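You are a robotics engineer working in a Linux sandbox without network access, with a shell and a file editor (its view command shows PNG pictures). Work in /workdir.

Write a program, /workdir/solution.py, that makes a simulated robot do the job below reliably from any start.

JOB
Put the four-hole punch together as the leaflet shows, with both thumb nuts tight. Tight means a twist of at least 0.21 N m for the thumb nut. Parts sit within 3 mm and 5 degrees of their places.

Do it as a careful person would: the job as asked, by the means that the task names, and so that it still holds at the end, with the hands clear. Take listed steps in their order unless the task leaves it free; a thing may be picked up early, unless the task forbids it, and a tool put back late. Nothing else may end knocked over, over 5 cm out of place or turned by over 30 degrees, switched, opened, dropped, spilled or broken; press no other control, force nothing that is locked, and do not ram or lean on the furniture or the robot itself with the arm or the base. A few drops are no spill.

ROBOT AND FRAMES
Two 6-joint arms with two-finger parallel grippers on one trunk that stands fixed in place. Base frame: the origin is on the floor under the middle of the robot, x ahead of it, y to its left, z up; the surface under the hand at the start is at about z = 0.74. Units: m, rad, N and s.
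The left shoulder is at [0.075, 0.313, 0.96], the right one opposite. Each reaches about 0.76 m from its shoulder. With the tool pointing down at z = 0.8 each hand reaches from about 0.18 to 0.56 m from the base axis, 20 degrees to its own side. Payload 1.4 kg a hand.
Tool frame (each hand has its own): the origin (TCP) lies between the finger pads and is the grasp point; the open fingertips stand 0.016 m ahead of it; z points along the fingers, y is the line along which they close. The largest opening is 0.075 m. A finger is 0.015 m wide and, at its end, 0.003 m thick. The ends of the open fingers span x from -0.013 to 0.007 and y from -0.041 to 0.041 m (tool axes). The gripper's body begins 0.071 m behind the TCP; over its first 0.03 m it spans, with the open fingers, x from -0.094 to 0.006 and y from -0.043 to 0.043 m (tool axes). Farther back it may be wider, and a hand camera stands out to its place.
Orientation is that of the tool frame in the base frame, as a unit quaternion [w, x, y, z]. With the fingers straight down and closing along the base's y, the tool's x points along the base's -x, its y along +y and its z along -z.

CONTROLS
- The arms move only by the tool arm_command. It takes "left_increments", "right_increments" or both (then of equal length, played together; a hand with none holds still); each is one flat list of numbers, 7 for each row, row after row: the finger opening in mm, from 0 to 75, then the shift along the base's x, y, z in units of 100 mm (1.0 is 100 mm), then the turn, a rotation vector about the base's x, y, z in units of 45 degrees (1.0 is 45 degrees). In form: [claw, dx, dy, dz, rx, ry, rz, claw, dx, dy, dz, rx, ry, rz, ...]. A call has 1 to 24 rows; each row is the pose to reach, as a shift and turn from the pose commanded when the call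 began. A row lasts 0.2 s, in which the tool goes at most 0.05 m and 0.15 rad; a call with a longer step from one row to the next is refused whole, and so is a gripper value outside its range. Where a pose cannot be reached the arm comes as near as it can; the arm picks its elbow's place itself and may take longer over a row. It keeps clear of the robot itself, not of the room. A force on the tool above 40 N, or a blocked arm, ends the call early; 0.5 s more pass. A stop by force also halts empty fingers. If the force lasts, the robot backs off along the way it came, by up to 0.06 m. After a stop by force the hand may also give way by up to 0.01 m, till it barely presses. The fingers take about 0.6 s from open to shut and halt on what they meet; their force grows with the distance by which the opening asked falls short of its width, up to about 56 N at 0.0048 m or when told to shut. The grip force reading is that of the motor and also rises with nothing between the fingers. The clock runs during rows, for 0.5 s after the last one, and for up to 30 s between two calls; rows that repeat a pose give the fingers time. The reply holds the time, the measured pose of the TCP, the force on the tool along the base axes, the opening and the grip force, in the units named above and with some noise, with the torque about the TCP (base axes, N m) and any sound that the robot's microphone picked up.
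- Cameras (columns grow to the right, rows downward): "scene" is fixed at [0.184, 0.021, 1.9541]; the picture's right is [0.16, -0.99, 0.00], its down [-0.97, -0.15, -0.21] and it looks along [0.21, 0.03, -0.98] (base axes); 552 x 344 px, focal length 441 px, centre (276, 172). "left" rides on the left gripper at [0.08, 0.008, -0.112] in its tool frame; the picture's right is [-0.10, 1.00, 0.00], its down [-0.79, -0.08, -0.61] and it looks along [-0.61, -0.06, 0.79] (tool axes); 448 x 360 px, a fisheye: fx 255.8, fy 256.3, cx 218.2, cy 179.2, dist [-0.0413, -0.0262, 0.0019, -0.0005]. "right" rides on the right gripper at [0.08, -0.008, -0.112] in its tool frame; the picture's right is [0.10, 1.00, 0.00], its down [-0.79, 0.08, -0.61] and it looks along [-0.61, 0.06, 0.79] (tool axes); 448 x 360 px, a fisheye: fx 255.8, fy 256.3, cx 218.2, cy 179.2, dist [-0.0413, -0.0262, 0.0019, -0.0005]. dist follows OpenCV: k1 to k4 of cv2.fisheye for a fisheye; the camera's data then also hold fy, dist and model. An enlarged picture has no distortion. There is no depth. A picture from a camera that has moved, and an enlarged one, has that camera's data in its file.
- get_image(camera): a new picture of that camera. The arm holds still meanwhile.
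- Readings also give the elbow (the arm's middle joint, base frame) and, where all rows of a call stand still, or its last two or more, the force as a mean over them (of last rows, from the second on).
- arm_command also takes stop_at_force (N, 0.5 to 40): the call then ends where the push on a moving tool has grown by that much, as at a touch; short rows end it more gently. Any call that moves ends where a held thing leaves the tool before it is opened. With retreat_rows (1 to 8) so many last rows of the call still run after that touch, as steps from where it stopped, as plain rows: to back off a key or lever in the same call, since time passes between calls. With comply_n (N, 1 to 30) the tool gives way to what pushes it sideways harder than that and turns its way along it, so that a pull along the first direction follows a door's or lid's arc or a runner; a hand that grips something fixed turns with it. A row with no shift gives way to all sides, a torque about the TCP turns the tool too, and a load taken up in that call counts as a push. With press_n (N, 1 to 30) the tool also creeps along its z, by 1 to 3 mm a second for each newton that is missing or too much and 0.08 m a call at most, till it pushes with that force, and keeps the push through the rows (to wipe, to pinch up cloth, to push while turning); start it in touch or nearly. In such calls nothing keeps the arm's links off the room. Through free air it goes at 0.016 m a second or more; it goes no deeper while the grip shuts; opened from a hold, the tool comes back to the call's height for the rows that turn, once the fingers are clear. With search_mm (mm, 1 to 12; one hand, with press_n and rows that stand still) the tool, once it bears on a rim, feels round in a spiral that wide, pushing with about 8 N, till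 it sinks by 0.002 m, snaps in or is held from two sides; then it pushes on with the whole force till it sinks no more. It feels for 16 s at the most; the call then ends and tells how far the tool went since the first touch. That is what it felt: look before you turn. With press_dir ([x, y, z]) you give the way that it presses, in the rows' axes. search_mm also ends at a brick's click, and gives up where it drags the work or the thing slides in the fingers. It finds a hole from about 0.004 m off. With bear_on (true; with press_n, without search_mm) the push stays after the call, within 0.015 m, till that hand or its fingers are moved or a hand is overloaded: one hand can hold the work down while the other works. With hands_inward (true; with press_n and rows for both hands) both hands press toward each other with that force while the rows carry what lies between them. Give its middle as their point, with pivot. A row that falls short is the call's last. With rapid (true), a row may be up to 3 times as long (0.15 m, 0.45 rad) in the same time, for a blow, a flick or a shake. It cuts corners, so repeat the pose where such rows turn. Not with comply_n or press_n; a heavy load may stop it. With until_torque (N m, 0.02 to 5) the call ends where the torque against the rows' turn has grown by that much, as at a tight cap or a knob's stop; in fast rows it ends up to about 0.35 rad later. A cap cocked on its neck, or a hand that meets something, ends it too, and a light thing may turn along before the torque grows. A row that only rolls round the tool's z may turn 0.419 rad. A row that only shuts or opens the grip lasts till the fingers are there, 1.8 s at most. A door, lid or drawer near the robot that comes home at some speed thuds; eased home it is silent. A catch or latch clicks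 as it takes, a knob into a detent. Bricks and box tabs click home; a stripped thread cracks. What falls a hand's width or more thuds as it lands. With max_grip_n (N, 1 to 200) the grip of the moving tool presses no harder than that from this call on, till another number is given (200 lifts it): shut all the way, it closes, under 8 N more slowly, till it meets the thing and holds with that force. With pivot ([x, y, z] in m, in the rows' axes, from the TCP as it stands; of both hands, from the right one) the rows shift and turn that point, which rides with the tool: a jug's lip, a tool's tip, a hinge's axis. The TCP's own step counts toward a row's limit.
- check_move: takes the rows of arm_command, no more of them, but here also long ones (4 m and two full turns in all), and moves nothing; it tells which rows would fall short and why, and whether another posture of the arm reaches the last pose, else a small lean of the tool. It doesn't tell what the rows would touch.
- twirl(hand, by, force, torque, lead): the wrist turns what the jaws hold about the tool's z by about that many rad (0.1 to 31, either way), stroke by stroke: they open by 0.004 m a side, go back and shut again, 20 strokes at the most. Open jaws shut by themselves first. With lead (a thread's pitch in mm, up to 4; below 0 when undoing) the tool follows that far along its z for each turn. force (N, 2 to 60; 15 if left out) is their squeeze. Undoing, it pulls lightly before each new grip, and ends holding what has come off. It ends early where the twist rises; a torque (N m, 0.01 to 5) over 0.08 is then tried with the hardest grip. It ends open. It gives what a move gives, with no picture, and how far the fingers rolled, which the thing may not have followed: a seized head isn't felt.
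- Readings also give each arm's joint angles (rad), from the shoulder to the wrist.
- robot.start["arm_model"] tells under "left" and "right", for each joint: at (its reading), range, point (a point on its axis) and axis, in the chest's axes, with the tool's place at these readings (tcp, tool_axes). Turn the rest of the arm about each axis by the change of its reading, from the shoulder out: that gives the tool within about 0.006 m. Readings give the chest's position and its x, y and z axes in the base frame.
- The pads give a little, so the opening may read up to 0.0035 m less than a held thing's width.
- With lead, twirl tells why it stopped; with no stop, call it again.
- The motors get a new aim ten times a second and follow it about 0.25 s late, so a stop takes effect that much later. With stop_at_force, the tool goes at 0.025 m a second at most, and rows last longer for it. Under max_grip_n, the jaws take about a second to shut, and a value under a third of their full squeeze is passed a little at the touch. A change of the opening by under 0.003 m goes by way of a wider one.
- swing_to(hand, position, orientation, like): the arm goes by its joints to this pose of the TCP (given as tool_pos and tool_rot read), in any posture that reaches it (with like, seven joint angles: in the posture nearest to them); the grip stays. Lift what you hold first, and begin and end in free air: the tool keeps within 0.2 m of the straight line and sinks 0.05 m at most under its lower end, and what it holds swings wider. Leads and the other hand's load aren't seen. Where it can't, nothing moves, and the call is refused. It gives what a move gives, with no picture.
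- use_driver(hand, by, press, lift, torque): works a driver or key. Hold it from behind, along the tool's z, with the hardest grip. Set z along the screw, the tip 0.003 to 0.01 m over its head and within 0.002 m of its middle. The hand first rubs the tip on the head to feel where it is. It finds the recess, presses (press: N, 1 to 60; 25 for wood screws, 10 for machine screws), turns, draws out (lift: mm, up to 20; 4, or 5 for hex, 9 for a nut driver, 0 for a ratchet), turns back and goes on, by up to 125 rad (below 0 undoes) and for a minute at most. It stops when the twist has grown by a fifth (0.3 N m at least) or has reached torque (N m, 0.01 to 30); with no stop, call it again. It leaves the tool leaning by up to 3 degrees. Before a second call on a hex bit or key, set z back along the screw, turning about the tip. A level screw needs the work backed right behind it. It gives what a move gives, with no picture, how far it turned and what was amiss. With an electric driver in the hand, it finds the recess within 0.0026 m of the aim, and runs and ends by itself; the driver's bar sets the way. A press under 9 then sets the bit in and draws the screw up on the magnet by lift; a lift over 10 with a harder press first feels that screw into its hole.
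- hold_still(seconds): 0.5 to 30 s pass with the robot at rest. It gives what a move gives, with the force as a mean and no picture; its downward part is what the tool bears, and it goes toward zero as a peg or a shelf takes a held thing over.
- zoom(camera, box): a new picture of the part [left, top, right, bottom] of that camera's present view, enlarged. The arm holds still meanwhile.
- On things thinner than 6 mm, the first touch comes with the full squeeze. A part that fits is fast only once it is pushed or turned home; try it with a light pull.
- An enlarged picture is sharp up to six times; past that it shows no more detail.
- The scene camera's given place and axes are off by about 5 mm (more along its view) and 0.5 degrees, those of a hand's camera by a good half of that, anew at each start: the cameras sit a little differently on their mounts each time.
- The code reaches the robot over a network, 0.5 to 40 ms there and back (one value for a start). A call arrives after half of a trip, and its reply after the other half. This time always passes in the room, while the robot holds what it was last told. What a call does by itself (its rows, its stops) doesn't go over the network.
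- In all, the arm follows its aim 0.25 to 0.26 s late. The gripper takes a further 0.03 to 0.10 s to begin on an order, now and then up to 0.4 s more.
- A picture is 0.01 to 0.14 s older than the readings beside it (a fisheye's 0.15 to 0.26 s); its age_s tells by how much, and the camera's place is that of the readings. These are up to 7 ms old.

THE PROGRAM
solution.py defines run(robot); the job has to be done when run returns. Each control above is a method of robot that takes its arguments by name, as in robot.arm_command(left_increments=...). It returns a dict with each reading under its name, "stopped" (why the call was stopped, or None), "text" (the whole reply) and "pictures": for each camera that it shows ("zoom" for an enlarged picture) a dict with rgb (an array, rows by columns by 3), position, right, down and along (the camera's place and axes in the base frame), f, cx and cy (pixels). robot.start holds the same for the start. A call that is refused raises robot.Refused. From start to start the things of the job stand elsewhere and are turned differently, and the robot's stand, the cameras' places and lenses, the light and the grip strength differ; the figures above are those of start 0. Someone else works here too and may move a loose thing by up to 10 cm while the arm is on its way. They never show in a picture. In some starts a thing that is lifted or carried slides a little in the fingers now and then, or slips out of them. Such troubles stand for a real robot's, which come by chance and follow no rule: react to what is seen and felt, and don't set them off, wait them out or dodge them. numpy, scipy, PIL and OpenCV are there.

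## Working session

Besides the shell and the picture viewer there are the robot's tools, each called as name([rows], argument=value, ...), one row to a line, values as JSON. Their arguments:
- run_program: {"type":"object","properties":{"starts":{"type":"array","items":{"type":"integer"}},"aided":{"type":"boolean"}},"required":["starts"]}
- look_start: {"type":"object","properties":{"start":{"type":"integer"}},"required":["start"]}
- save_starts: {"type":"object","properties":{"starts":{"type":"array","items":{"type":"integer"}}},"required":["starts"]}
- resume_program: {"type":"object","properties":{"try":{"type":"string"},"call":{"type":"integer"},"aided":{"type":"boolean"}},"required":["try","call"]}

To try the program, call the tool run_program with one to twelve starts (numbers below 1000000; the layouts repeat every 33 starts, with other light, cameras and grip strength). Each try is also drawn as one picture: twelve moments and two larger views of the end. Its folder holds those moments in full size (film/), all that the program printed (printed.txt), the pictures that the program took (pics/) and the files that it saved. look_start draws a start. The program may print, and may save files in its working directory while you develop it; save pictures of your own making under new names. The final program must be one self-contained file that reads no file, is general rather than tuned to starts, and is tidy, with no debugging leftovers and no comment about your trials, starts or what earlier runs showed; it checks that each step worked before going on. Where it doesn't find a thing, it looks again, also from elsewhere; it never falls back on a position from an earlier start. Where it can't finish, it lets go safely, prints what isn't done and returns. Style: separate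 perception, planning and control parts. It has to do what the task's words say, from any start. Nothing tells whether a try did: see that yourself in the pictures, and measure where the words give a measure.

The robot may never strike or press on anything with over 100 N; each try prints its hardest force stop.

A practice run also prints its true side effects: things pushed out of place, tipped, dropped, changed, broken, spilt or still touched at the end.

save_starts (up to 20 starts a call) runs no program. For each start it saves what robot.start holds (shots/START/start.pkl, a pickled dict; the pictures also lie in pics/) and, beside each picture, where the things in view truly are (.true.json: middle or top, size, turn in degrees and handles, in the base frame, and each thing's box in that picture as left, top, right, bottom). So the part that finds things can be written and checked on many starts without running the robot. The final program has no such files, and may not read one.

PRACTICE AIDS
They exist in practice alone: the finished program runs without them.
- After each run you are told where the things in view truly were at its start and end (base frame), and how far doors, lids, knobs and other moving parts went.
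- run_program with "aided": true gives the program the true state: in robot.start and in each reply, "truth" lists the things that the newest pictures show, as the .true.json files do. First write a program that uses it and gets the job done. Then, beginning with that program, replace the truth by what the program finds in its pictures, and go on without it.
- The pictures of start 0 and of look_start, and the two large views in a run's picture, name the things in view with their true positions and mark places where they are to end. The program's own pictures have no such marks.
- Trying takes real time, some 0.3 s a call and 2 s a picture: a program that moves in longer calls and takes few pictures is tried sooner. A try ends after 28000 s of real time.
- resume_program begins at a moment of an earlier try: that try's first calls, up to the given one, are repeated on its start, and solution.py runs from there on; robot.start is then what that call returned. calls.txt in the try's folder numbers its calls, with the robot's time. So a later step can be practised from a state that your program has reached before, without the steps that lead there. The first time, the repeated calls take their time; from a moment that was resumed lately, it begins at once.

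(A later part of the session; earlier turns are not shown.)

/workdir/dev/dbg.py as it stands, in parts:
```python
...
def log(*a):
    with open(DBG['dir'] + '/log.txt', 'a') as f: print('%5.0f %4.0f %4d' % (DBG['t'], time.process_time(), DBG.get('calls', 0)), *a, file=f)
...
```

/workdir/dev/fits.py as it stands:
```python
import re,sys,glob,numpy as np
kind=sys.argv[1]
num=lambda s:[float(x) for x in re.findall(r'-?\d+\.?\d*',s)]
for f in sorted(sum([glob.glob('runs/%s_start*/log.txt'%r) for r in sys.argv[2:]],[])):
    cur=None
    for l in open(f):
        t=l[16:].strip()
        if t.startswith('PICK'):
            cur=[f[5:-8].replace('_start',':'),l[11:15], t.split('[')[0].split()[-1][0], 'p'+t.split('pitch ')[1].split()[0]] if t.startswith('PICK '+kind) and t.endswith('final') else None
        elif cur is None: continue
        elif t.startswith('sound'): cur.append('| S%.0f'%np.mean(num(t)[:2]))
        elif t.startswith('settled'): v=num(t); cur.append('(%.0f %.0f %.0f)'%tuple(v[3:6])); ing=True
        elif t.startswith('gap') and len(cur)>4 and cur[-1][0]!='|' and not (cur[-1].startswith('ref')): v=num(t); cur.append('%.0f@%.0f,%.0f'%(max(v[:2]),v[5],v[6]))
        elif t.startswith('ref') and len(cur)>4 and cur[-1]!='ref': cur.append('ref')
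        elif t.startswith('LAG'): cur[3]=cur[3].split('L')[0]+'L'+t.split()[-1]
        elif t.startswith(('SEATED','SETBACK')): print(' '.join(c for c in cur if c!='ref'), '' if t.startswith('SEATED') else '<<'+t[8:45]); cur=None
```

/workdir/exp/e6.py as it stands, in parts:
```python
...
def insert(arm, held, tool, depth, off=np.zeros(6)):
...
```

View /tmp/w/s.png

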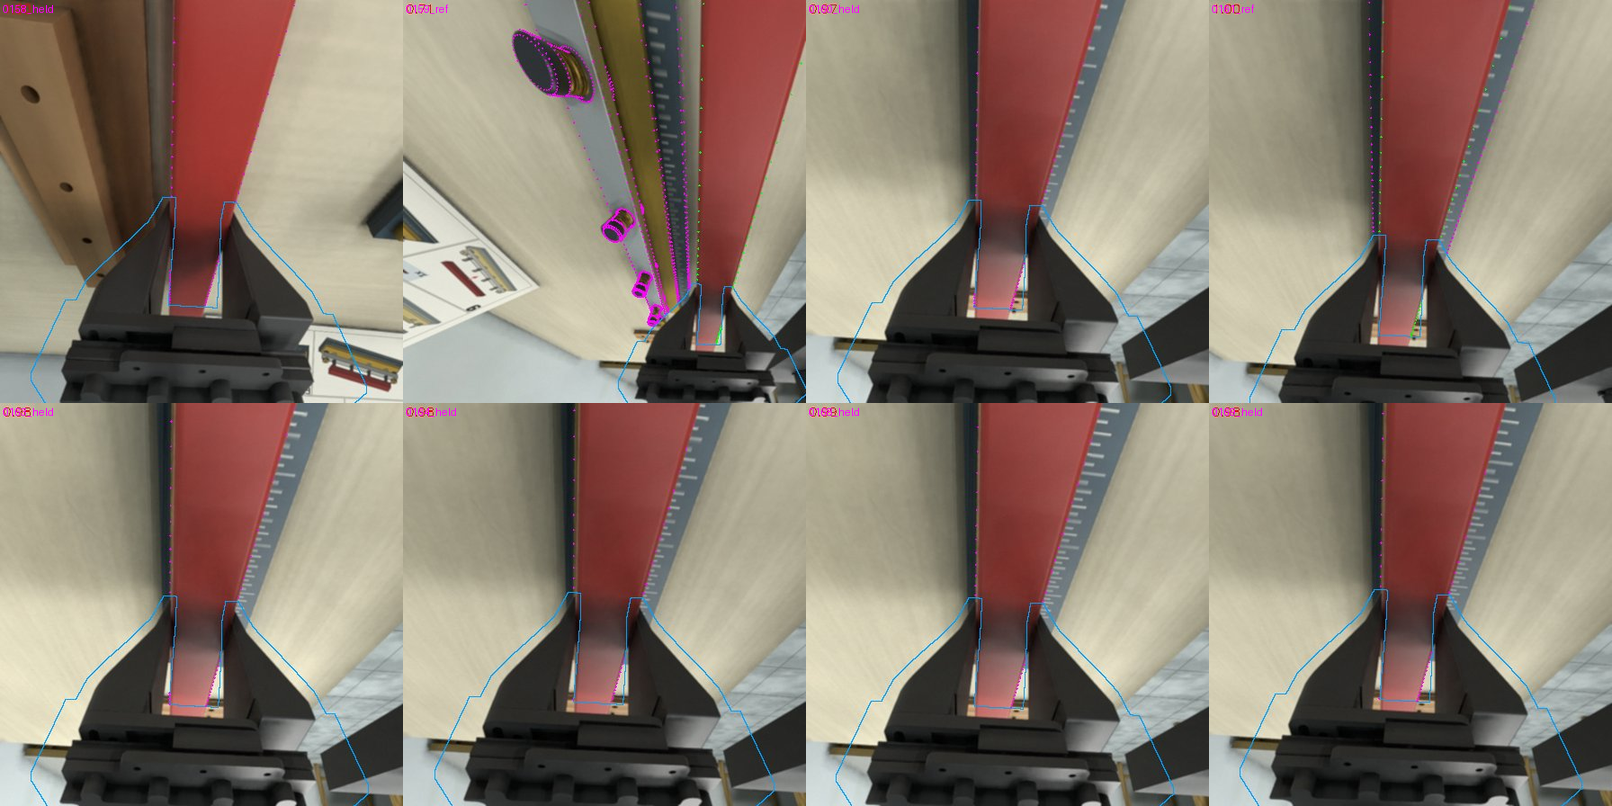

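```bash
cd /workdir && python3 dev/fits.py paper 034 035 | cut -c1-300;  python3 dev/fits.py guide 034 035 | cut -c1-300; python3 dev/fits.py spring 034 035 | awk 'gsub(/\|/,"|")!=1 || /<</' | cut -c1-300; python3 dev/fits.py die 034 035 | awk 'gsub(/\|/,"|")!=1 || /<</' | cut -c1-200; python3 dev/fits.py collar 034 035 | awk 'gsub(/\(/,"(")!=1 || /<</' | cut -c1-200
```

```text
034:0  211 l p8 (-0 0 53) 48@-0,2 37@-5,-0 26@-4,-0 17@-3,-1 7@-3,-1 4@-3,-0 4@-4,0 
034:5  207 l p8 (-0 -1 52) 51@2,1 41@1,-2 41@2,-1 (2 -1 53) 50@4,1 38@1,-2 27@1,-1 19@1,-1 10@1,-1 4@1,-1 3@1,-1 
035:1  277 r p0L2.03 (0 -0 54) 49@0,-0 42@0,-2 33@0,-3 24@-1,-2 15@-1,-3 6@-1,-2 2@1,-3 2@1,-3 
035:10  207 l p0 (-0 -1 55) 47@-1,-1 36@-0,-2 25@-1,-2 14@-1,-2 5@-2,-2 2@-2,-0 
035:11  227 r p0L1.10 (1 1 54) 40@2,-0 30@2,0 21@2,1 12@3,1 12@3,1 12@3,1 11@3,1 12@3,1 12@4,2 (-1 -0 53) 51@-1,1 39@2,-1 30@2,-1 21@2,-0 9@3,-1 4@2,1 4@1,1 
035:14  205 l p0 (-2 1 55) 48@0,1 38@-2,-2 30@-2,-1 21@-2,-1 12@-3,-2 10@-3,0 9@-3,0 10@-3,0 9@-3,0 10@-3,0 (2 0 56) 49@3,2 42@-2,-0 39@-2,-0 39@-2,-0 39@-0,-0 39@-0,-1 31@-2,-2 20@-4,-2 12@-4,-1 11@-4,-0 11@-4,-0 12@-4,0 12@-4,0 (-3 0 53) 48@-2,1 40@-2,-2 31@-2,-2 21@-3,-1 13@-3,-1 6@-4,-1 4@-4,-1 
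035:16  252 r p0L1.81 (1 1 53) 45@1,0 37@1,-0 28@2,0 19@2,0 13@2,-0 12@2,-1 12@2,-1 12@2,-1 12@2,-1 12@0,-1 (-2 0 54) 42@0,1 33@2,0 24@2,-1 14@2,-0 6@2,-0 5@2,-1 6@1,0 5@0,-0 6@0,-0 6@-0,0 
035:17  206 l p8 <<the paper bed has gone from its place
035:17  311 l p2L1.40 (2 3 55) 48@5,4 40@1,-2 32@1,-1 26@2,-2 19@1,-1 14@1,-2 8@2,-2 4@2,-1 2@2,-2 
035:2  290 l p30L1.27 (1 -2 52) 49@3,0 41@-2,0 35@0,0 26@0,-0 15@0,-1 10@2,-1 9@1,-0 10@2,-0 9@2,-0 10@2,0 10@2,0 (2 -2 51) 48@4,-0 39@-2,1 37@-1,1 32@-1,0 21@-0,0 11@0,-0 2@1,-0 
035:3  225 l p0 (1 0 52) 47@1,-0 36@-1,-1 25@-2,-0 15@-1,1 5@-2,1 -1@-2,1 
035:4  217 r p8 (-1 -1 54) 52@-3,1 41@-1,-2 34@-1,-1 23@-0,-1 14@0,-1 7@0,-1 4@-0,-1 
035:7  615 l p8 (-1 1 52) 46@-1,0 38@-2,1 31@-1,2 20@-1,1 8@-1,1 0@-0,1 
035:8  230 r p23L0.63 (-0 1 51) 41@-1,-0 30@-1,0 20@-2,0 9@-1,1 7@1,0 7@2,1 8@2,1 8@2,1 8@2,1 (-1 0 54) 39@-1,1 30@-1,1 19@-1,0 11@-0,1 10@2,1 9@2,1 10@2,1 9@2,1 9@2,1 (3 0 56) 55@5,-0 56@7,5 (3 1 55) 54@6,0 42@-2,1 30@-2,1 20@-2,1 10@-1,1 9@2,1 9@2,1 9@2,1 9@2,1 9@2,1 (0 -1 54) 55@1,-2 55@5,1 <<the
035:8  405 l p30 (-0 3 50) 38@0,1 27@0,1 18@-0,2 6@-0,2 3@-1,0 3@-2,1 
034:0  301 r p30L0.57 (-1 2 32) 27@1,-1 18@-2,2 8@-2,2 2@-1,2 
034:5  304 r p23 (0 1 33) 17@-1,1 8@-1,1 1@-0,0 
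035:1  367 r p0 (0 0 33) 20@1,0 18@2,1 13@1,-1 5@2,-0 2@2,-1 3@3,-0 
035:10  289 r p8 (0 1 33) 27@2,-1 16@1,3 6@0,2 1@1,2 
035:11  332 r p0 (1 1 32) 19@1,1 17@2,0 17@1,0 7@2,1 1@2,0 
035:14  351 r p30L1.40 (-1 -0 34) 26@-2,-1 20@1,3 14@0,2 7@0,2 1@-1,2 
035:16  432 r p0 (1 1 33) 19@-0,1 16@2,2 17@2,1 10@0,1 2@0,1 
035:2  407 r p8 (0 -0 31) 18@1,-0 8@1,0 1@2,0 
035:3  310 r p8 (1 1 33) 18@-0,1 8@-0,1 2@-0,1 
035:4  307 r p8 (-0 -0 31) 22@-2,0 11@-3,-0 3@-3,-0 2@-2,-1 
035:7  699 r p38L0.42 (2 -0 34) 19@1,-1 12@1,-2 4@0,-2 -0@1,-2 
035:8  499 r p38L0.40 (0 -0 33) 22@0,-1 22@2,-0 12@-2,-0 6@-1,-0 5@-0,-1 5@1,-1 5@1,-1 6@1,-1 6@2,-0 
034:0  542 l p0L1.04 | S0 (1 4 10) 3@1,4 4@2,6 | S-1 (4 5 7) 3@4,5 -0@1,-1 
034:0  579 l p22 | S-0 (-8 0 7) 3@-6,-0 3@-4,2 | S-0 (-4 -1 11) 3@-4,-0 0@-2,1 
034:0  616 l p30L0.35 | S0 (-6 0 6) 2@-2,-0 3@-5,4 | S-1 (-5 0 8) 0@-3,0 
035:10  801 r p33L1.47 | S4 (-2 4 7) 0@-3,2 <<the spring doesn't sit right
035:10  828 r p18L0.32 | S-2 (-3 -0 6) 4@-3,-2 3@-1,-3 | S-3 (-0 -2 6) 4@-0,-3 2@0,3 
035:11  692 l p45 | S-1 (-0 0 5) 4@4,0 4@5,4 | S-0 (2 1 6) 3@6,1 3@10,-2 | S-1 (-4 0 4) 3@2,1 0@-2,3 
035:2  665 r p0 | S-3 (-2 0 9) 3@-2,2 3@-3,0 | S-3 (-1 1 7) 2@-1,2 0@3,-0 
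035:3  530 l p0 <<the spring has gone from its place
035:3  613 r p0 | S-2 (-2 -0 8) 2@-2,-1 3@-2,-7 | S-1 (-0 -0 8) 2@0,-1 -0@0,-2 
035:3  651 l p0 | S-7 (0 1 7) 2@-0,-1 3@1,-3 <<the spring finds nothing beside its s
035:7  983 l p0 | S-3 (-2 1 9) 3@-2,2 3@-3,-0 | S-4 (0 2 8) 2@0,2 -0@2,-0 
035:7 1022 l p0 | S-0 (-2 2 8) 3@-2,3 3@-3,-0 | S-1 (1 1 7) 2@1,1 -0@-1,-2 
035:1  163 r p30 <<the die has gone from its place
035:2  207 r p0 <<the fingers missed the die
035:4  178 l p45 | S1 (-2 -0 11) 7@3,1 7@4,-2 | S-0 (0 -1 12) 7@5,-1 1@-4,1 
035:6  181 l p22L0.32 <<the fingers missed the die
035:7  108 l p0 <<the left arm was stopped: stopped in 
035:7  121 l p0 <<the die has gone from its place
035:7  203 l p0L0.36 | S-3 (-0 2 11) 7@0,0 7@-3,-0 | S-2 (2 3 11) 7@1,-0 0@0,-1 
035:7  241 l p30L0.43 <<the die has gone from its place
035:7  356 l p30 <<the die has gone from its place
035:7  412 l p30L1.34 <<the punch isn't seen
035:7  509 l p30L0.32 <<the fingers missed the die
```

```bash
cd /workdir && L(){ awk -v a=$2 -v b=$3 '$3>=a && $3<=b' runs/035_start$1/log.txt | grep -E "gap|settled" | cut -c12-120; echo; }; L 8 243 262; L 14 222 236;  L 11 245 262; L 16 270 316; L 2 308 322; L 8 515 535;  grep -E "done (paper|guide)" runs/035*/log.txt | cut -c10-120
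```

```text
 246   settled [ 4.4 -2.2 -2.3 -0.1  0.9 51.4]
 248   gap [38.7 41.3] [ 3.5 -8.3  1.2 -0.6 -0.  40. ] [1.1, 0.4, -1.5]
 250   gap [29.8 28.3] [ 8.6  4.8  1.7 -1.1  0.2 29.1] [-0.7, 0.1, -2.7]
 252   gap [19.9 18.1] [ 7.1  5.7  4.8 -1.5  0.5 19.1] [1.1, 0.0, -2.5]
 254   gap [9.2 9.3] [ 6.  -0.4  4.  -1.4  0.6  9.3] [-1.8, -0.6, -2.4]
 256   gap [4.  6.7] [ 4.9 -8.4  4.5  1.3  0.4  5.4] [1.4, 0.6, -0.4]
 258   gap [2.1 7.1] [  7.8 -15.7   4.2   1.7   0.6   4.6] [-1.7, 0.0, -0.1]
 260   gap [2.7 7.5] [  3.1 -15.    4.9   2.2   0.6   5.1] [2.1, 0.0, 0.6]
 262   gap [2.6 8. ] [  2.7 -16.9   6.    2.4   0.8   5.3] [1.9, -0.4, 1.5]

 222   gap [46.4 48.5] [ 6.1 -6.7  2.2  0.   1.3 47.5] [-0.3, 0.1, 2.0]
 226   gap [38.  38.1] [-6.6 -0.4 -0.7 -1.5 -2.1 38. ] [0.7, -1.4, -2.1]
 228   gap [29.6 29.9] [-1.8 -1.1  4.8 -2.2 -0.9 29.7] [-0.6, 1.2, -1.8]
 230   gap [19.3 20.7] [-4.6 -4.4  0.8 -2.4 -1.2 20. ] [1.3, -0.5, -2.9]
 232   gap [10.1 11.6] [-3.4 -4.8  1.8 -2.6 -1.5 10.8] [1.2, -0.7, -2.8]
 234   gap [8.8 9.9] [ 9.3 -3.5  1.9 -3.2  0.   9.4] [-0.4, 0.4, 1.3]
 236   gap [9.1 8.8] [ 3.7  0.7 -0.8 -3.1  0.4  9. ] [0.1, -1.4, 0.8]

 246   gap [30.5 30.4] [-9.   0.4  2.3  2.1  0.4 30.4] [-1.0, -0.1, -2.2]
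 248   gap [21.1 21. ] [-5.4  0.1  4.2  1.7  0.6 21. ] [0.6, 0.3, -2.6]
 250   gap [11.6 11.9] [-0.2 -0.9  2.2  2.6  0.6 11.7] [0.2, -0.4, -1.5]
 252   gap [10.  11.6] [-1.4 -5.1 -0.5  2.9  1.1 10.8] [-0.2, 0.9, 3.2]
 254   gap [ 9.8 11.8] [ 4.5 -6.5  2.2  3.1  1.4 10.8] [1.6, 0.9, 1.1]
 256   gap [ 9.5 11.1] [ 2.  -5.2 -0.7  3.4  1.2 10.3] [-3.9, 0.3, 1.5]
 258   gap [ 9.4 11.7] [ 2.3 -7.  -0.7  3.3  1.4 10.6] [-0.4, 1.4, 2.6]
 260   gap [ 9.6 11.9] [10.7 -7.4 -0.7  3.5  1.6 10.8] [0.0, 1.1, 1.3]

 270   gap [43.1 44.6] [ 5.8 -4.7  1.   1.1  0.1 43.9] [0.6, 0.3, -1.9]
 272   gap [35.4 37.2] [ 8.1 -5.6  2.7  1.1 -0.1 36.3] [-1.0, -0.2, -2.0]
 274   gap [26.8 27.8] [ 5.5 -3.   2.8  1.5  0.2 27.3] [-0.4, 0.9, -2.5]
 276   gap [18.5 19. ] [ 2.6 -1.5  2.5  1.6  0.5 18.8] [0.1, 0.3, -2.6]
 278   gap [12.1 12.6] [ 1.4 -1.7  3.1  1.5 -0.3 12.3] [1.0, 0.4, -0.8]
 280   gap [11.3 12.2] [-0.5 -2.9  4.6  1.9 -0.8 11.8] [-2.1, -0.9, 1.1]
 282   gap [11.4 12.1] [-1.2 -2.3  2.6  1.8 -0.6 11.7] [-1.5, -0.6, 2.7]
 284   gap [11.1 12.5] [-2.1 -4.5  2.5  2.  -1.2 11.8] [2.2, -0.3, 3.5]
 286   gap [11.1 12.2] [-1.7 -3.5  2.5  1.9 -1.3 11.6] [-0.8, -0.5, 2.3]
 288   gap [11.2 11.5] [-5.7 -0.9  2.5  0.5 -1.3 11.3] [1.6, -0.6, 4.7]
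 291   settled [ 1.7  1.8 -1.8 -2.5  0.1 53.9]
 293   gap [38.2 42. ] [  4.4 -12.2   1.9   0.1   0.6  40.1] [-0.2, 0.0, -2.6]
 295   gap [32.7 32.8] [ 0.3 -0.1  1.8  1.7  0.2 32.8] [1.3, 0.0, -2.5]
 297   gap [23.4 23.5] [-2.  -0.2  6.9  2.2 -0.6 23.4] [-0.5, -0.9, -3.1]
 299   gap [14.2 13.3] [-3.2  2.8  2.2  2.1 -0.5 13.7] [-0.4, 0.9, -1.9]
 301   gap [3.9 6.1] [ 0.2 -6.8  4.7  2.  -0.4  5. ] [2.6, 0.3, -1.6]
 303   gap [2.  5.1] [-1.5 -9.9  4.2  1.7 -0.6  3.5] [-0.3, 0.1, 2.7]
 305   gap [1.5 5.5] [  2.3 -12.9   1.6   1.1   0.3   3.5] [0.7, -0.5, 2.8]
 307   gap [1.7 5.3] [  0.2 -11.5   3.8   0.4  -0.    3.5] [0.9, 0.2, 2.8]
 309   gap [1.8 5.6] [ -0.6 -12.    3.6   0.1  -0.3   3.7] [1.1, 0.1, 3.1]
 311   gap [1.7 5.6] [  1.2 -12.3  -0.2  -0.1   0.3   3.7] [1.3, 0.6, 4.9]

 308   gap [47.2 48.9] [10.7 -5.5 -5.2  2.8  0.5 48.1] [-0.6, 0.0, 2.0]
 312   gap [40.9 31.9] [ 9.3 28.5 -5.3 -1.6  0.5 36.5] [1.5, -0.1, -1.5]
 314   gap [35.1 27. ] [17.6 25.5 -7.6  0.   0.2 31.2] [-1.3, 0.5, -2.8]
 316   gap [25.7 24.7] [ 7.7  3.  -9.9  0.4 -0.3 25.3] [1.2, 0.5, -1.8]
 318   gap [15.4 14.5] [  4.4   2.8 -11.5   0.   -0.7  15. ] [-0.1, -0.5, -2.0]
 320   gap [9.4 9.6] [ 7.2 -0.7 -8.7  1.5 -0.8  9.5] [-3.1, 2.8, 1.2]
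 322   gap [9.2 9.1] [ 3.5  0.5 -8.   1.4 -0.4  9.2] [-3.1, 2.5, 2.1]

 515   settled [-4.5 -0.5  4.9  0.4 -0.4 32.9]
 517   gap [19.4 22. ] [-1.1 -8.2  4.4  0.3 -0.9 20.7] [-1.0, -0.4, -1.6]
 519   gap [15.5 22.4] [ -3.4 -21.7   2.9   1.8  -0.5  18.9] [-1.1, -0.5, -1.1]
 523   gap [12.3 11. ] [-4.1  3.9  7.4 -2.  -0.2 11.6] [-4.8, -1.1, -2.6]
 525   gap [4.7 5.9] [-4.3 -3.9  4.3 -1.  -0.4  5.3] [-0.3, -0.6, -3.8]
 527   gap [3.8 5.1] [-5.7 -4.3  2.9 -0.5 -0.6  4.4] [-8.9, -1.2, -1.3]
 529   gap [4.3 5.3] [-3.4 -3.1  3.1  0.6 -1.1  4.8] [-2.1, -1.3, -0.6]
 531   gap [4.3 5.4] [-2.5 -3.5  3.4  0.6 -1.   4.8] [-3.4, -1.3, -2.2]
 533   gap [4.1 5.6] [-0.1 -4.7  1.6  0.9 -0.6  4.8] [-4.1, -1.8, -0.6]
 535   gap [4.1 5.8] [-3.8 -5.4  3.4  1.5 -0.3  5. ] [0.2, -1.1, -1.7]

start1/log.txt:  442   48  317  done paper bed 46 2 0.75 [11.4  2.6  4.9  0.9  0.1 -0.2] True truth [ 351. -177
start1/log.txt:  607   52  403  done guide bar 74 2 0.90 [-8.5 -4.  -1.   0.3  0.3 -0.4] True no truth
start10/log.txt:  335   35  242  done paper bed 42 2 0.97 [ 2.   0.5  1.9  0.8  0.7 -0.5] True truth [372.  49.
start10/log.txt:  480   39  321  done guide bar 68 2 0.93 [31.6  0.8  1.   0.3 -1.5  0.4] True no truth
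start11/log.txt:  412   36  285  done paper bed 56 2 0.94 [-3.7 -0.9 -1.3 -0.2  0.5 -0.7] True truth [ 476. -15
start11/log.txt:  559   40  364  done guide bar 83 2 0.95 [33.9  0.2  2.7 -0.8  0.3 -0. ] True truth [ 483. -15
start14/log.txt:  439   37  298  done paper bed 68 2 0.94 [ 0.7  0.6  0.3 -0.8 -0.4 -0.4] True truth [376.  56.
start14/log.txt:  609   42  385  done guide bar 95 2 0.96 [ 9.6 -0.9  0.6 -0.4  1.6 -0.6] True no truth
start16/log.txt:  489   65  317  done paper bed 64 2 0.72 [ 2.3 -0.2 -0.6 -0.9  0.2 -0.3] True truth [ 377. -22
start16/log.txt:  731   91  464  done guide bar 95 2 0.90 [ 3.3  1.2 -2.4 -0.5 -0.8 -0.5] True no truth
start17/log.txt:  446  104  352  done paper bed 50 2 0.95 [ 8.6  1.9  1.6  1.   0.5 -0.1] True truth [352.  53.
start2/log.txt:  508   55  355  done paper bed 60 2 0.88 [-4.   0.5 -0.8  0.7 -0.7 -0.5] True truth [453. -31. 
start2/log.txt:  661   58  435  done guide bar 85 2 0.91 [12.2 -2.1  0.1 -1.5  1.1 -0.7] True no truth
start3/log.txt:  365   35  261  done paper bed 45 2 0.91 [ 5.3  1.9  0.   1.2  0.4 -0.2] True truth [425.  21. 
start3/log.txt:  504   38  338  done guide bar 70 2 0.93 [28.5  0.4  3.  -0.1 -0.1  0.2] True no truth
start4/log.txt:  367   40  254  done paper bed 45 2 0.93 [ 8.4 -2.5 -4.1 -0.8 -0.2 -0.1] True truth [469. -66. 
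start4/log.txt:  530   44  337  done guide bar 71 2 0.94 [ 3.4 -0.8  1.6 -0.1  1.1 -0.7] True no truth
start7/log.txt:  746   73  650  done paper bed 67 2 0.91 [ 0.6  1.3  3.2  0.9 -0.4 -0.6] True truth [492.  45. 
start7/log.txt:  888   77  729  done guide bar 93 2 0.92 [18.8  0.7  0.5 -0.7  0.9 -0.5] True no truth
start8/log.txt:  656   58  438  done paper bed 104 2 0.75 [-40.   -0.7   0.6  -0.7  -0.6   0.1] True truth [532
start8/log.txt:  847   64  541  done guide bar 138 2 0.70 [-31.9  -2.9   4.3  -2.1   1.2   1.7] True no truth
```

```bash
cd /workdir && python3 - <<'E'
import re,glob,numpy as np
np.set_printoptions(precision=1,suppress=True,linewidth=200)
A=[]
for f in glob.glob('runs/03[3-5]_start*/log.txt'):
    for l in open(f):
        if 'balance' in l: A.append([float(x) for x in re.findall(r'-?\d+\.?\d*',l.split('balance')[1].split('weight')[0])])
A=np.array(A); print(len(A)); print('mean',A.mean(0)); print('rms',np.sqrt((A**2).mean(0))); print(np.percentile(np.abs(A),[50,75,90,97,100],axis=0))
# joint lag at pictures taken in free air after a plain move
import sys; sys.path.insert(0,'/workdir/dev')
E
sed -n 125,197p src/a_geometry.py; grep -n "^def locate(" -A26 src/c_vision.py
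```

```text
52
mean [ 0.1 -2.1 -2.8  2.5  0.2  1.1]
rms [2.1 4.8 8.  6.4 3.1 2.2]
[[ 1.1  2.7  3.   3.5  2.5  1.6]
 [ 1.9  4.2  6.2  5.5  3.5  2.5]
 [ 3.   6.2 10.6  8.8  4.6  3.4]
 [ 4.8  9.7 22.  17.3  6.   4.6]
 [ 7.3 21.8 32.5 20.1  7.1  5.5]]
    """All combinations of the values, one in each row."""
    return np.stack(np.meshgrid(*axes, indexing="ij"), -1).reshape(-1, len(axes))


class Kinematics:
    """Closed-form kinematics of one arm.

    A posture is (azimuth, shoulder, elbow, wrist pitch, wrist swing, roll), the
    same for both arms, with the elbow at zero when it is straight.
    """

    JOINTS = [0, 1, 3, 4, 5, 6]
    # An arm that is straighter than this shakes.
    LEAST_ELBOW = 0.32

    def __init__(self, model, chest):
        at, limits, points, axes = (np.array(model[key], float)[self.JOINTS]
                                    for key in ("at", "range", "point", "axis"))
        tool_axes = np.array(model["tool_axes"], float).T
        outward = unit(np.cross(axes[1], UP))
        links = np.diff(points, axis=0) @ np.array([outward, UP]).T
        self.shoulder = np.r_[points[0, :2], points[1, 2]] + chest
        self.offset = links[0, 0]
        self.upper, self.fore = np.linalg.norm(links[1:3], axis=1)
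        self.bend = at[1] + at[2] - np.arctan2(*links[2])
        pitch = at[1:4].sum()
        self.drop = links[3] @ [np.sin(pitch), np.cos(pitch)]
        wrist = points[3] + self.drop * (np.sin(pitch) * outward + np.cos(pitch) * UP)
        self.tool = tool_axes.T @ (np.array(model["tcp"]) - wrist)
        self.signs = np.sign([axes[0, 2], 1, 1, 1, axes[4] @ outward, -axes[5] @ tool_axes[:, 2]])
        self.zeros = np.array([0, 0, self.bend, 0, np.pi / 2, 0])
        self.low, self.high = np.sort((limits.T - self.zeros) * self.signs, axis=0)

    def readings(self, posture):
        """The seven joint angles as the robot counts them."""
        return np.insert(posture * self.signs + self.zeros, 2, 0.0)

    def allowed(self, posture):
        """The nearest posture that keeps the joints off their ends and the elbow bent."""
        short = np.maximum(self.LEAST_ELBOW - posture[..., 2:3], 0)
        return (posture + short * [0, -0.49, 1, -0.51, 0, 0]).clip(self.low + 0.005, self.high - 0.005)

    def forward(self, posture):
        azimuth, lean, elbow, wrist, swing, roll = np.moveaxis(posture, -1, 0)
        pitch = lean + elbow + self.bend + wrist
        links = ((self.upper, lean), (self.fore, lean + elbow), (self.drop, pitch))
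        out = self.offset + sum(length * np.sin(angle) for length, angle in links)
        up = sum(length * np.cos(angle) for length, angle in links)
        rotation = (about(2, azimuth) @ about(1, pitch - np.pi) @ about(0, swing)
                    @ about(2, roll) @ FINGERS_DOWN)
        centre = self.shoulder + np.stack([out * np.cos(azimuth), out * np.sin(azimuth), up], -1)
        return pose(rotation, centre + rotation @ self.tool)

    def jacobian(self, posture):
        """The tool's turn and shift for each radian of each joint, one joint in each row."""
        posture = posture[..., None, :]
        return twist_between(self.forward(posture), self.forward(posture + 1e-5 * np.eye(6))) / 1e-5

    def backward(self, tool):
        """The posture for a tool pose; beyond reach its elbow is straight."""
        x, y, z = np.moveaxis(tool[..., :3, 3] - tool[..., :3, :3] @ self.tool - self.shoulder, -1, 0)
        azimuth = np.arctan2(y, x)
        hand = about(2, -azimuth) @ tool[..., :3, :3] @ FINGERS_DOWN
        pitch = np.pi + np.arctan2(hand[..., 0, 2], hand[..., 2, 2])
        swing = np.arcsin(np.clip(-hand[..., 1, 2], -1, 1))
        roll = np.arctan2(hand[..., 1, 0], hand[..., 1, 1])
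        out = np.hypot(x, y) - self.offset - self.drop * np.sin(pitch)
        up = z - self.drop * np.cos(pitch)
        cosine = (out ** 2 + up ** 2 - self.upper ** 2 - self.fore ** 2) / (2 * self.upper * self.fore)
        elbow = np.arccos(np.clip(cosine, -1, 1))
        lean = np.arctan2(out, up) - np.arctan2(self.fore * np.sin(elbow),
                                                self.upper + self.fore * np.cos(elbow))
        return np.stack([azimuth, lean, elbow, pitch - lean - elbow - self.bend, swing, roll], -1)
293:def locate(views, shape, place, spread, reach, others=(), swing=0.0, level=True):
294-    """Find a shape that lies within reach of a pose, turned about z by no more than the swing."""
295-    while reach > 2.5 * MM:
296-        step = reach / 5
297-        shifts = np.arange(-5, 6) * step
298-        count = int(np.ceil(swing * 0.12 / step))
299-        twists = grid([0], [0], np.linspace(-swing, swing, 2 * count + 1), shifts, shifts, [0] if level else shifts)
300-        scores = edge_scores(views, shape, place, twists, step, others)
301-        scores *= 1 - 0.03 * np.sum(twists[:, 3:] ** 2, 1) / reach ** 2
302-        place = twisted(place, twists[scores.argmax()])
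303-        reach, swing = 1.1 * step, swing / max(count, 1)
304-    return refine(views, shape, place, spread, max(reach, 2 * MM), others)
305-
306-
307-def locate_coil(views, place, spread, shifts, others=()):
308-    """Find a spring by its wire at one of some shifts from a pose; it may be spun any way."""
309-    coil, twists, starts = Coil(), np.c_[0 * shifts, shifts], []
310-    for spun in place @ pose(about(2, np.arange(8) * np.pi / 4)):
311-        scores = edge_scores(views, coil, spun, twists, 0.5 * MM, others)
312-        starts.append((scores.max(), twisted(spun, twists[scores.argmax()])))
313-    starts.sort(key=lambda start: -start[0])
314-    return max((refine(views, coil, start, spread, MM, others) for _, start in starts[:4]), key=lambda fit: fit.share)
315-
316-
317-def table_colour(views):
318-    """The colour of the table: the commonest light one over its middle."""
319-    spots = grid(np.linspace(0.28, 0.66, 40), np.linspace(-0.55, 0.55, 100), [TABLE])
```

```bash
cd /workdir && L(){ awk -v a=$2 -v b=$3 '$3>=a && $3<=b' runs/035_start$1/log.txt | grep -v -E "^.{16} *(ref|done|blob|SEATED)" | cut -c12-170; echo; }; L 2 200 214; L 6 181 188; L 7 509 516; L 11 459 477; L 3 651 678; python3 - <<'E'
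import re,glob,numpy as np
np.set_printoptions(precision=1,suppress=True,linewidth=200)
A=[]
for f in glob.glob('/workdir/runs/03[45]_start*/log.txt'):
    for l in open(f):
        if ' closed' in l: A.append([float(x) for x in re.findall(r'-?\d+\.?\d*',l.split('miss')[1])])
A=np.array(A); print(len(A)); print('mean',A.mean(0)); print(np.percentile(np.abs(A),[50,75,90,97,100],axis=0))
E
```

```text
 200  held [ 9.5 -0.1 19.6] [-0.1  1.3  0.7  0.1  0.  -0.1] 0.92 truth [ 293. -133.  770.] tilt 6 yaw 13.0 err [ 0.5 -4.2  6.2]
 207 PICK die right [ 294.  -136.   748.5] tilt 0 cost 0.9 pitch 0 elbow 1.86 final
 211  close 365 c0.63 e0.60 [ 0.  -6.6  0.   0. ]
 211  fit 0.84 [ 2.2  2.1  0.  -0.1 -0.  -0.5]
 211  delta [ 6.8 -0.7  0.   2.9 -0.6  1.5] truth [ 295. -138.  748.] tilt 0 yaw 12.0 err [1.8 1.3 2. ]
 214  closed 0.0 38.0 miss [ 5.2 -2.4  1.2  1.3  1.2  1.2]
 214 SETBACK the fingers missed the die

 181  seat wide 0.72 -> 0.72 [-9.2  1.6  0.   0.3 -0.4  0.6] [-24.6   0.3   0.    0.3  -0.7   0.6]
 181 PICK die left [617.4 222.4 748.2] tilt 0 cost 5.4 pitch 22 elbow 0.48 final
 183 LAG [  0.2  24.5 -49.6  25.7  -3.9   1.5] elbow 0.32
 185  close 85 c0.33 e0.32 [0. 0. 0. 0.]
 185  identify t0 85 c0.33 e0.32
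 185  fit 0.00 [0. 0. 0. 0. 0. 0.]
 185  delta [ 6.   1.3  0.  -0.6 -1.3 -0.9] truth [459. 148. 759.] tilt 0 yaw -105.0 err [157.7  73.1 -11.7]
 188  closed 0.0 41.2 miss [-0.8 -3.1  2.8 -0.4 -0.2  2.8]
 188 SETBACK the fingers missed the die

 509  seat wide 0.59 -> 0.62 [-2.7  0.3  0.   0.1  0.2  0.4] [-3.6 53.5 -0.6 -0.7  0.1  0.5]
 509 PICK die left [652.  461.6 748.7] tilt 0 cost 6.3 pitch 30 elbow 0.52 final
 511 LAG [ -0.1  21.  -43.6  25.7  -5.1  -0.5] elbow 0.32
 513  close -26 c0.04 e0.28 [ 0.   0.  -6.3  0. ]
 513  identify t0 -23 c0.04 e0.29
 516  closed 0.0 45.4 miss [ -8.3 -10.3  -2.2   2.1  -1.8   1.8]
 516 SETBACK the fingers missed the die

 459 LAG [-21.5 -17.9  41.6 -44.4  22.4  -6.8] elbow 1.93
 459 PICK thumb nut right [ 722.  -524.6  746.6] tilt 0 cost 3.1 pitch 55 elbow 0.54 rake
 461 LAG [-16.2 -31.7  90.4 -62.5  25.1   3.4] elbow 0.53
 463 LAG [-14.9 -14.8  70.4 -58.1  23.8   2.8] elbow 0.57
 463  close 1096 c0.95 e0.73 [ 0.  -4.1  0.  -5.2]
 463  fit 0.87 [-7.6  8.2 -0.   1.7  0.2 -1.7]
 463  delta [-1.4  6.6 -0.   2.6 -3.  -2.8] no truth
 467  raked [-45.  -0.  -0.] [-22.   -6.3  -9.2   7.3   2.    7.8] [0.5, 0.7, -0.7]
 469 PICK thumb nut right [ 684.6 -527.6  743.9] tilt 0 cost 16.2 pitch 53 elbow 0.40 relay
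 470 DESYNC [27.  24.1 16.3  1.9  4.  -4. ] [-0.2  1.2  0.3  0.6 -0.6 -0.6] [-0.2  1.3  0.1  0.7 -0.6 -0.6]
 472 LAG [  0.4 -31.4  28.  -33.4  -2.3  -0.3] elbow 0.32
 474  close 126 c0.62 e0.47 [ 11.6 -34.7  18.1  12.1]
 474  identify t0 328 c0.67 e0.55
 474  fit 0.20 [ 1.9  2.4 -0.   2.3 -1.   0.2]
 474  delta [ 4.8  0.8 -0.   8.2 10.4  2.9] no truth
 477  closed 0.0003 41.6 miss [ 1.5  6.4  0.6  0.8 -0.9  0.7]
 477 SETBACK the fingers missed the thumb nut

 651 PICK spring left [345.9 344.5 757.8] tilt 0 cost 0.9 pitch 0 elbow 1.83 final
 655  coil t0 0.90 [-0.3  0.6  0. ]
 655  delta [ 3.   5.4  0.   1.6 -1.2 -5.2] truth [348. 342. 759.] tilt 0 yaw 177.0 err [-0.4  1.3 -6.4]
 658  closed 0.0144 58.1 miss [4.6 1.3 2.3 1.1 1.4 1.3]
 660  held [-1.4 -0.  12.7] [   7.9   16.3 3141.5   -1.    -0.4   -0.7] 0.93 truth [348. 341. 787.] tilt 0 yaw 176.0 err [ 1.1  1.  -5.4]
 662  held [-2.5 -0.4 12. ] [ 2.4  1.5 -0.1 -0.  -0.5 -0. ] 0.88 truth [430.  60. 838.] tilt 1 yaw -143.0 err [ 3.1  2.6 -6.6]
 665   gap [-3.3 -3.3] [-2.7  0.9 -3.5 -7.7 -5.1 -3.3] [0.5, 0.1, 1.4]
 666   gap [-3.6 -3.6] [-5.4 -0.  -3.5 -7.8 -5.2 -3.6] [-0.8, 0.8, 3.2]
 667   sound [-6.6 -6.6] ray [ 32.8  43.3 -83.9] slide [0.9 1.2]
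 668   settled [2.8 3.2 1.  0.1 0.8 7.4]
 669   gap [2.4 2.4] [-6.1  3.2  1.1 -0.4 -0.7  2.3] [-1.4, 0.4, 4.6]
 672   gap [2.6 2.6] [-10.5  -1.2  -0.7   0.6  -3.3   2.6] [-0.6, 0.1, 3.2]
 674  held [-2.5 -0.9 12. ] [  -5.9   -3.6 -785.4   -0.1    0.4   -0. ] 0.90 truth [430.  60. 822.] tilt 0 yaw -143.0 err [ 1.9  2.9 -6.8]
 677   gap [-3.1 -3.1] [-3.1  1.2 -3.4 -8.2 -6.2 -3.1] [-0.9, -0.2, 0.3]
 678   gap [-4.7 -4.7] [-3.1  1.2 -3.4 -8.1 -6.5 -4.7] [-0.5, 0.8, 3.5]
 678 SETBACK the spring finds nothing beside its seat

281
mean [ 0.1 -0.6  1.   0.8  0.2  0.9]
[[ 2.   2.6  1.7  1.   0.6  1.2]
 [ 4.   4.7  3.4  1.6  1.1  1.9]
 [ 6.7  8.3  5.7  2.2  2.   2.7]
 [10.  10.8  7.6  3.   3.3  4.2]
 [24.1 33.7 11.5  8.4  5.4 13.8]]
```

```bash
cd /workdir; ls; wc -l src/*.py; ls runs | tail -20
```

```text
build.py
dev
exp
pics
runs
shots
solution.py
src
start0
   197 src/a_geometry.py
   320 src/b_shapes.py
   326 src/c_vision.py
   156 src/d_calib.py
   485 src/e_scene.py
   160 src/e_vclose.py
   349 src/f_plan.py
   230 src/g_arm.py
   160 src/h_scene.py
   421 src/i_handling.py
   144 src/j_nuts.py
   157 src/y_job.py
    18 src/z_run.py
  3123 total
031_start9
032_start9
033_start0
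033_start12
033_start5
033_start9
034_start0
034_start5
035_start1
035_start10
035_start11
035_start14
035_start16
035_start17
035_start2
035_start3
035_start4
035_start6
035_start7
035_start8
```

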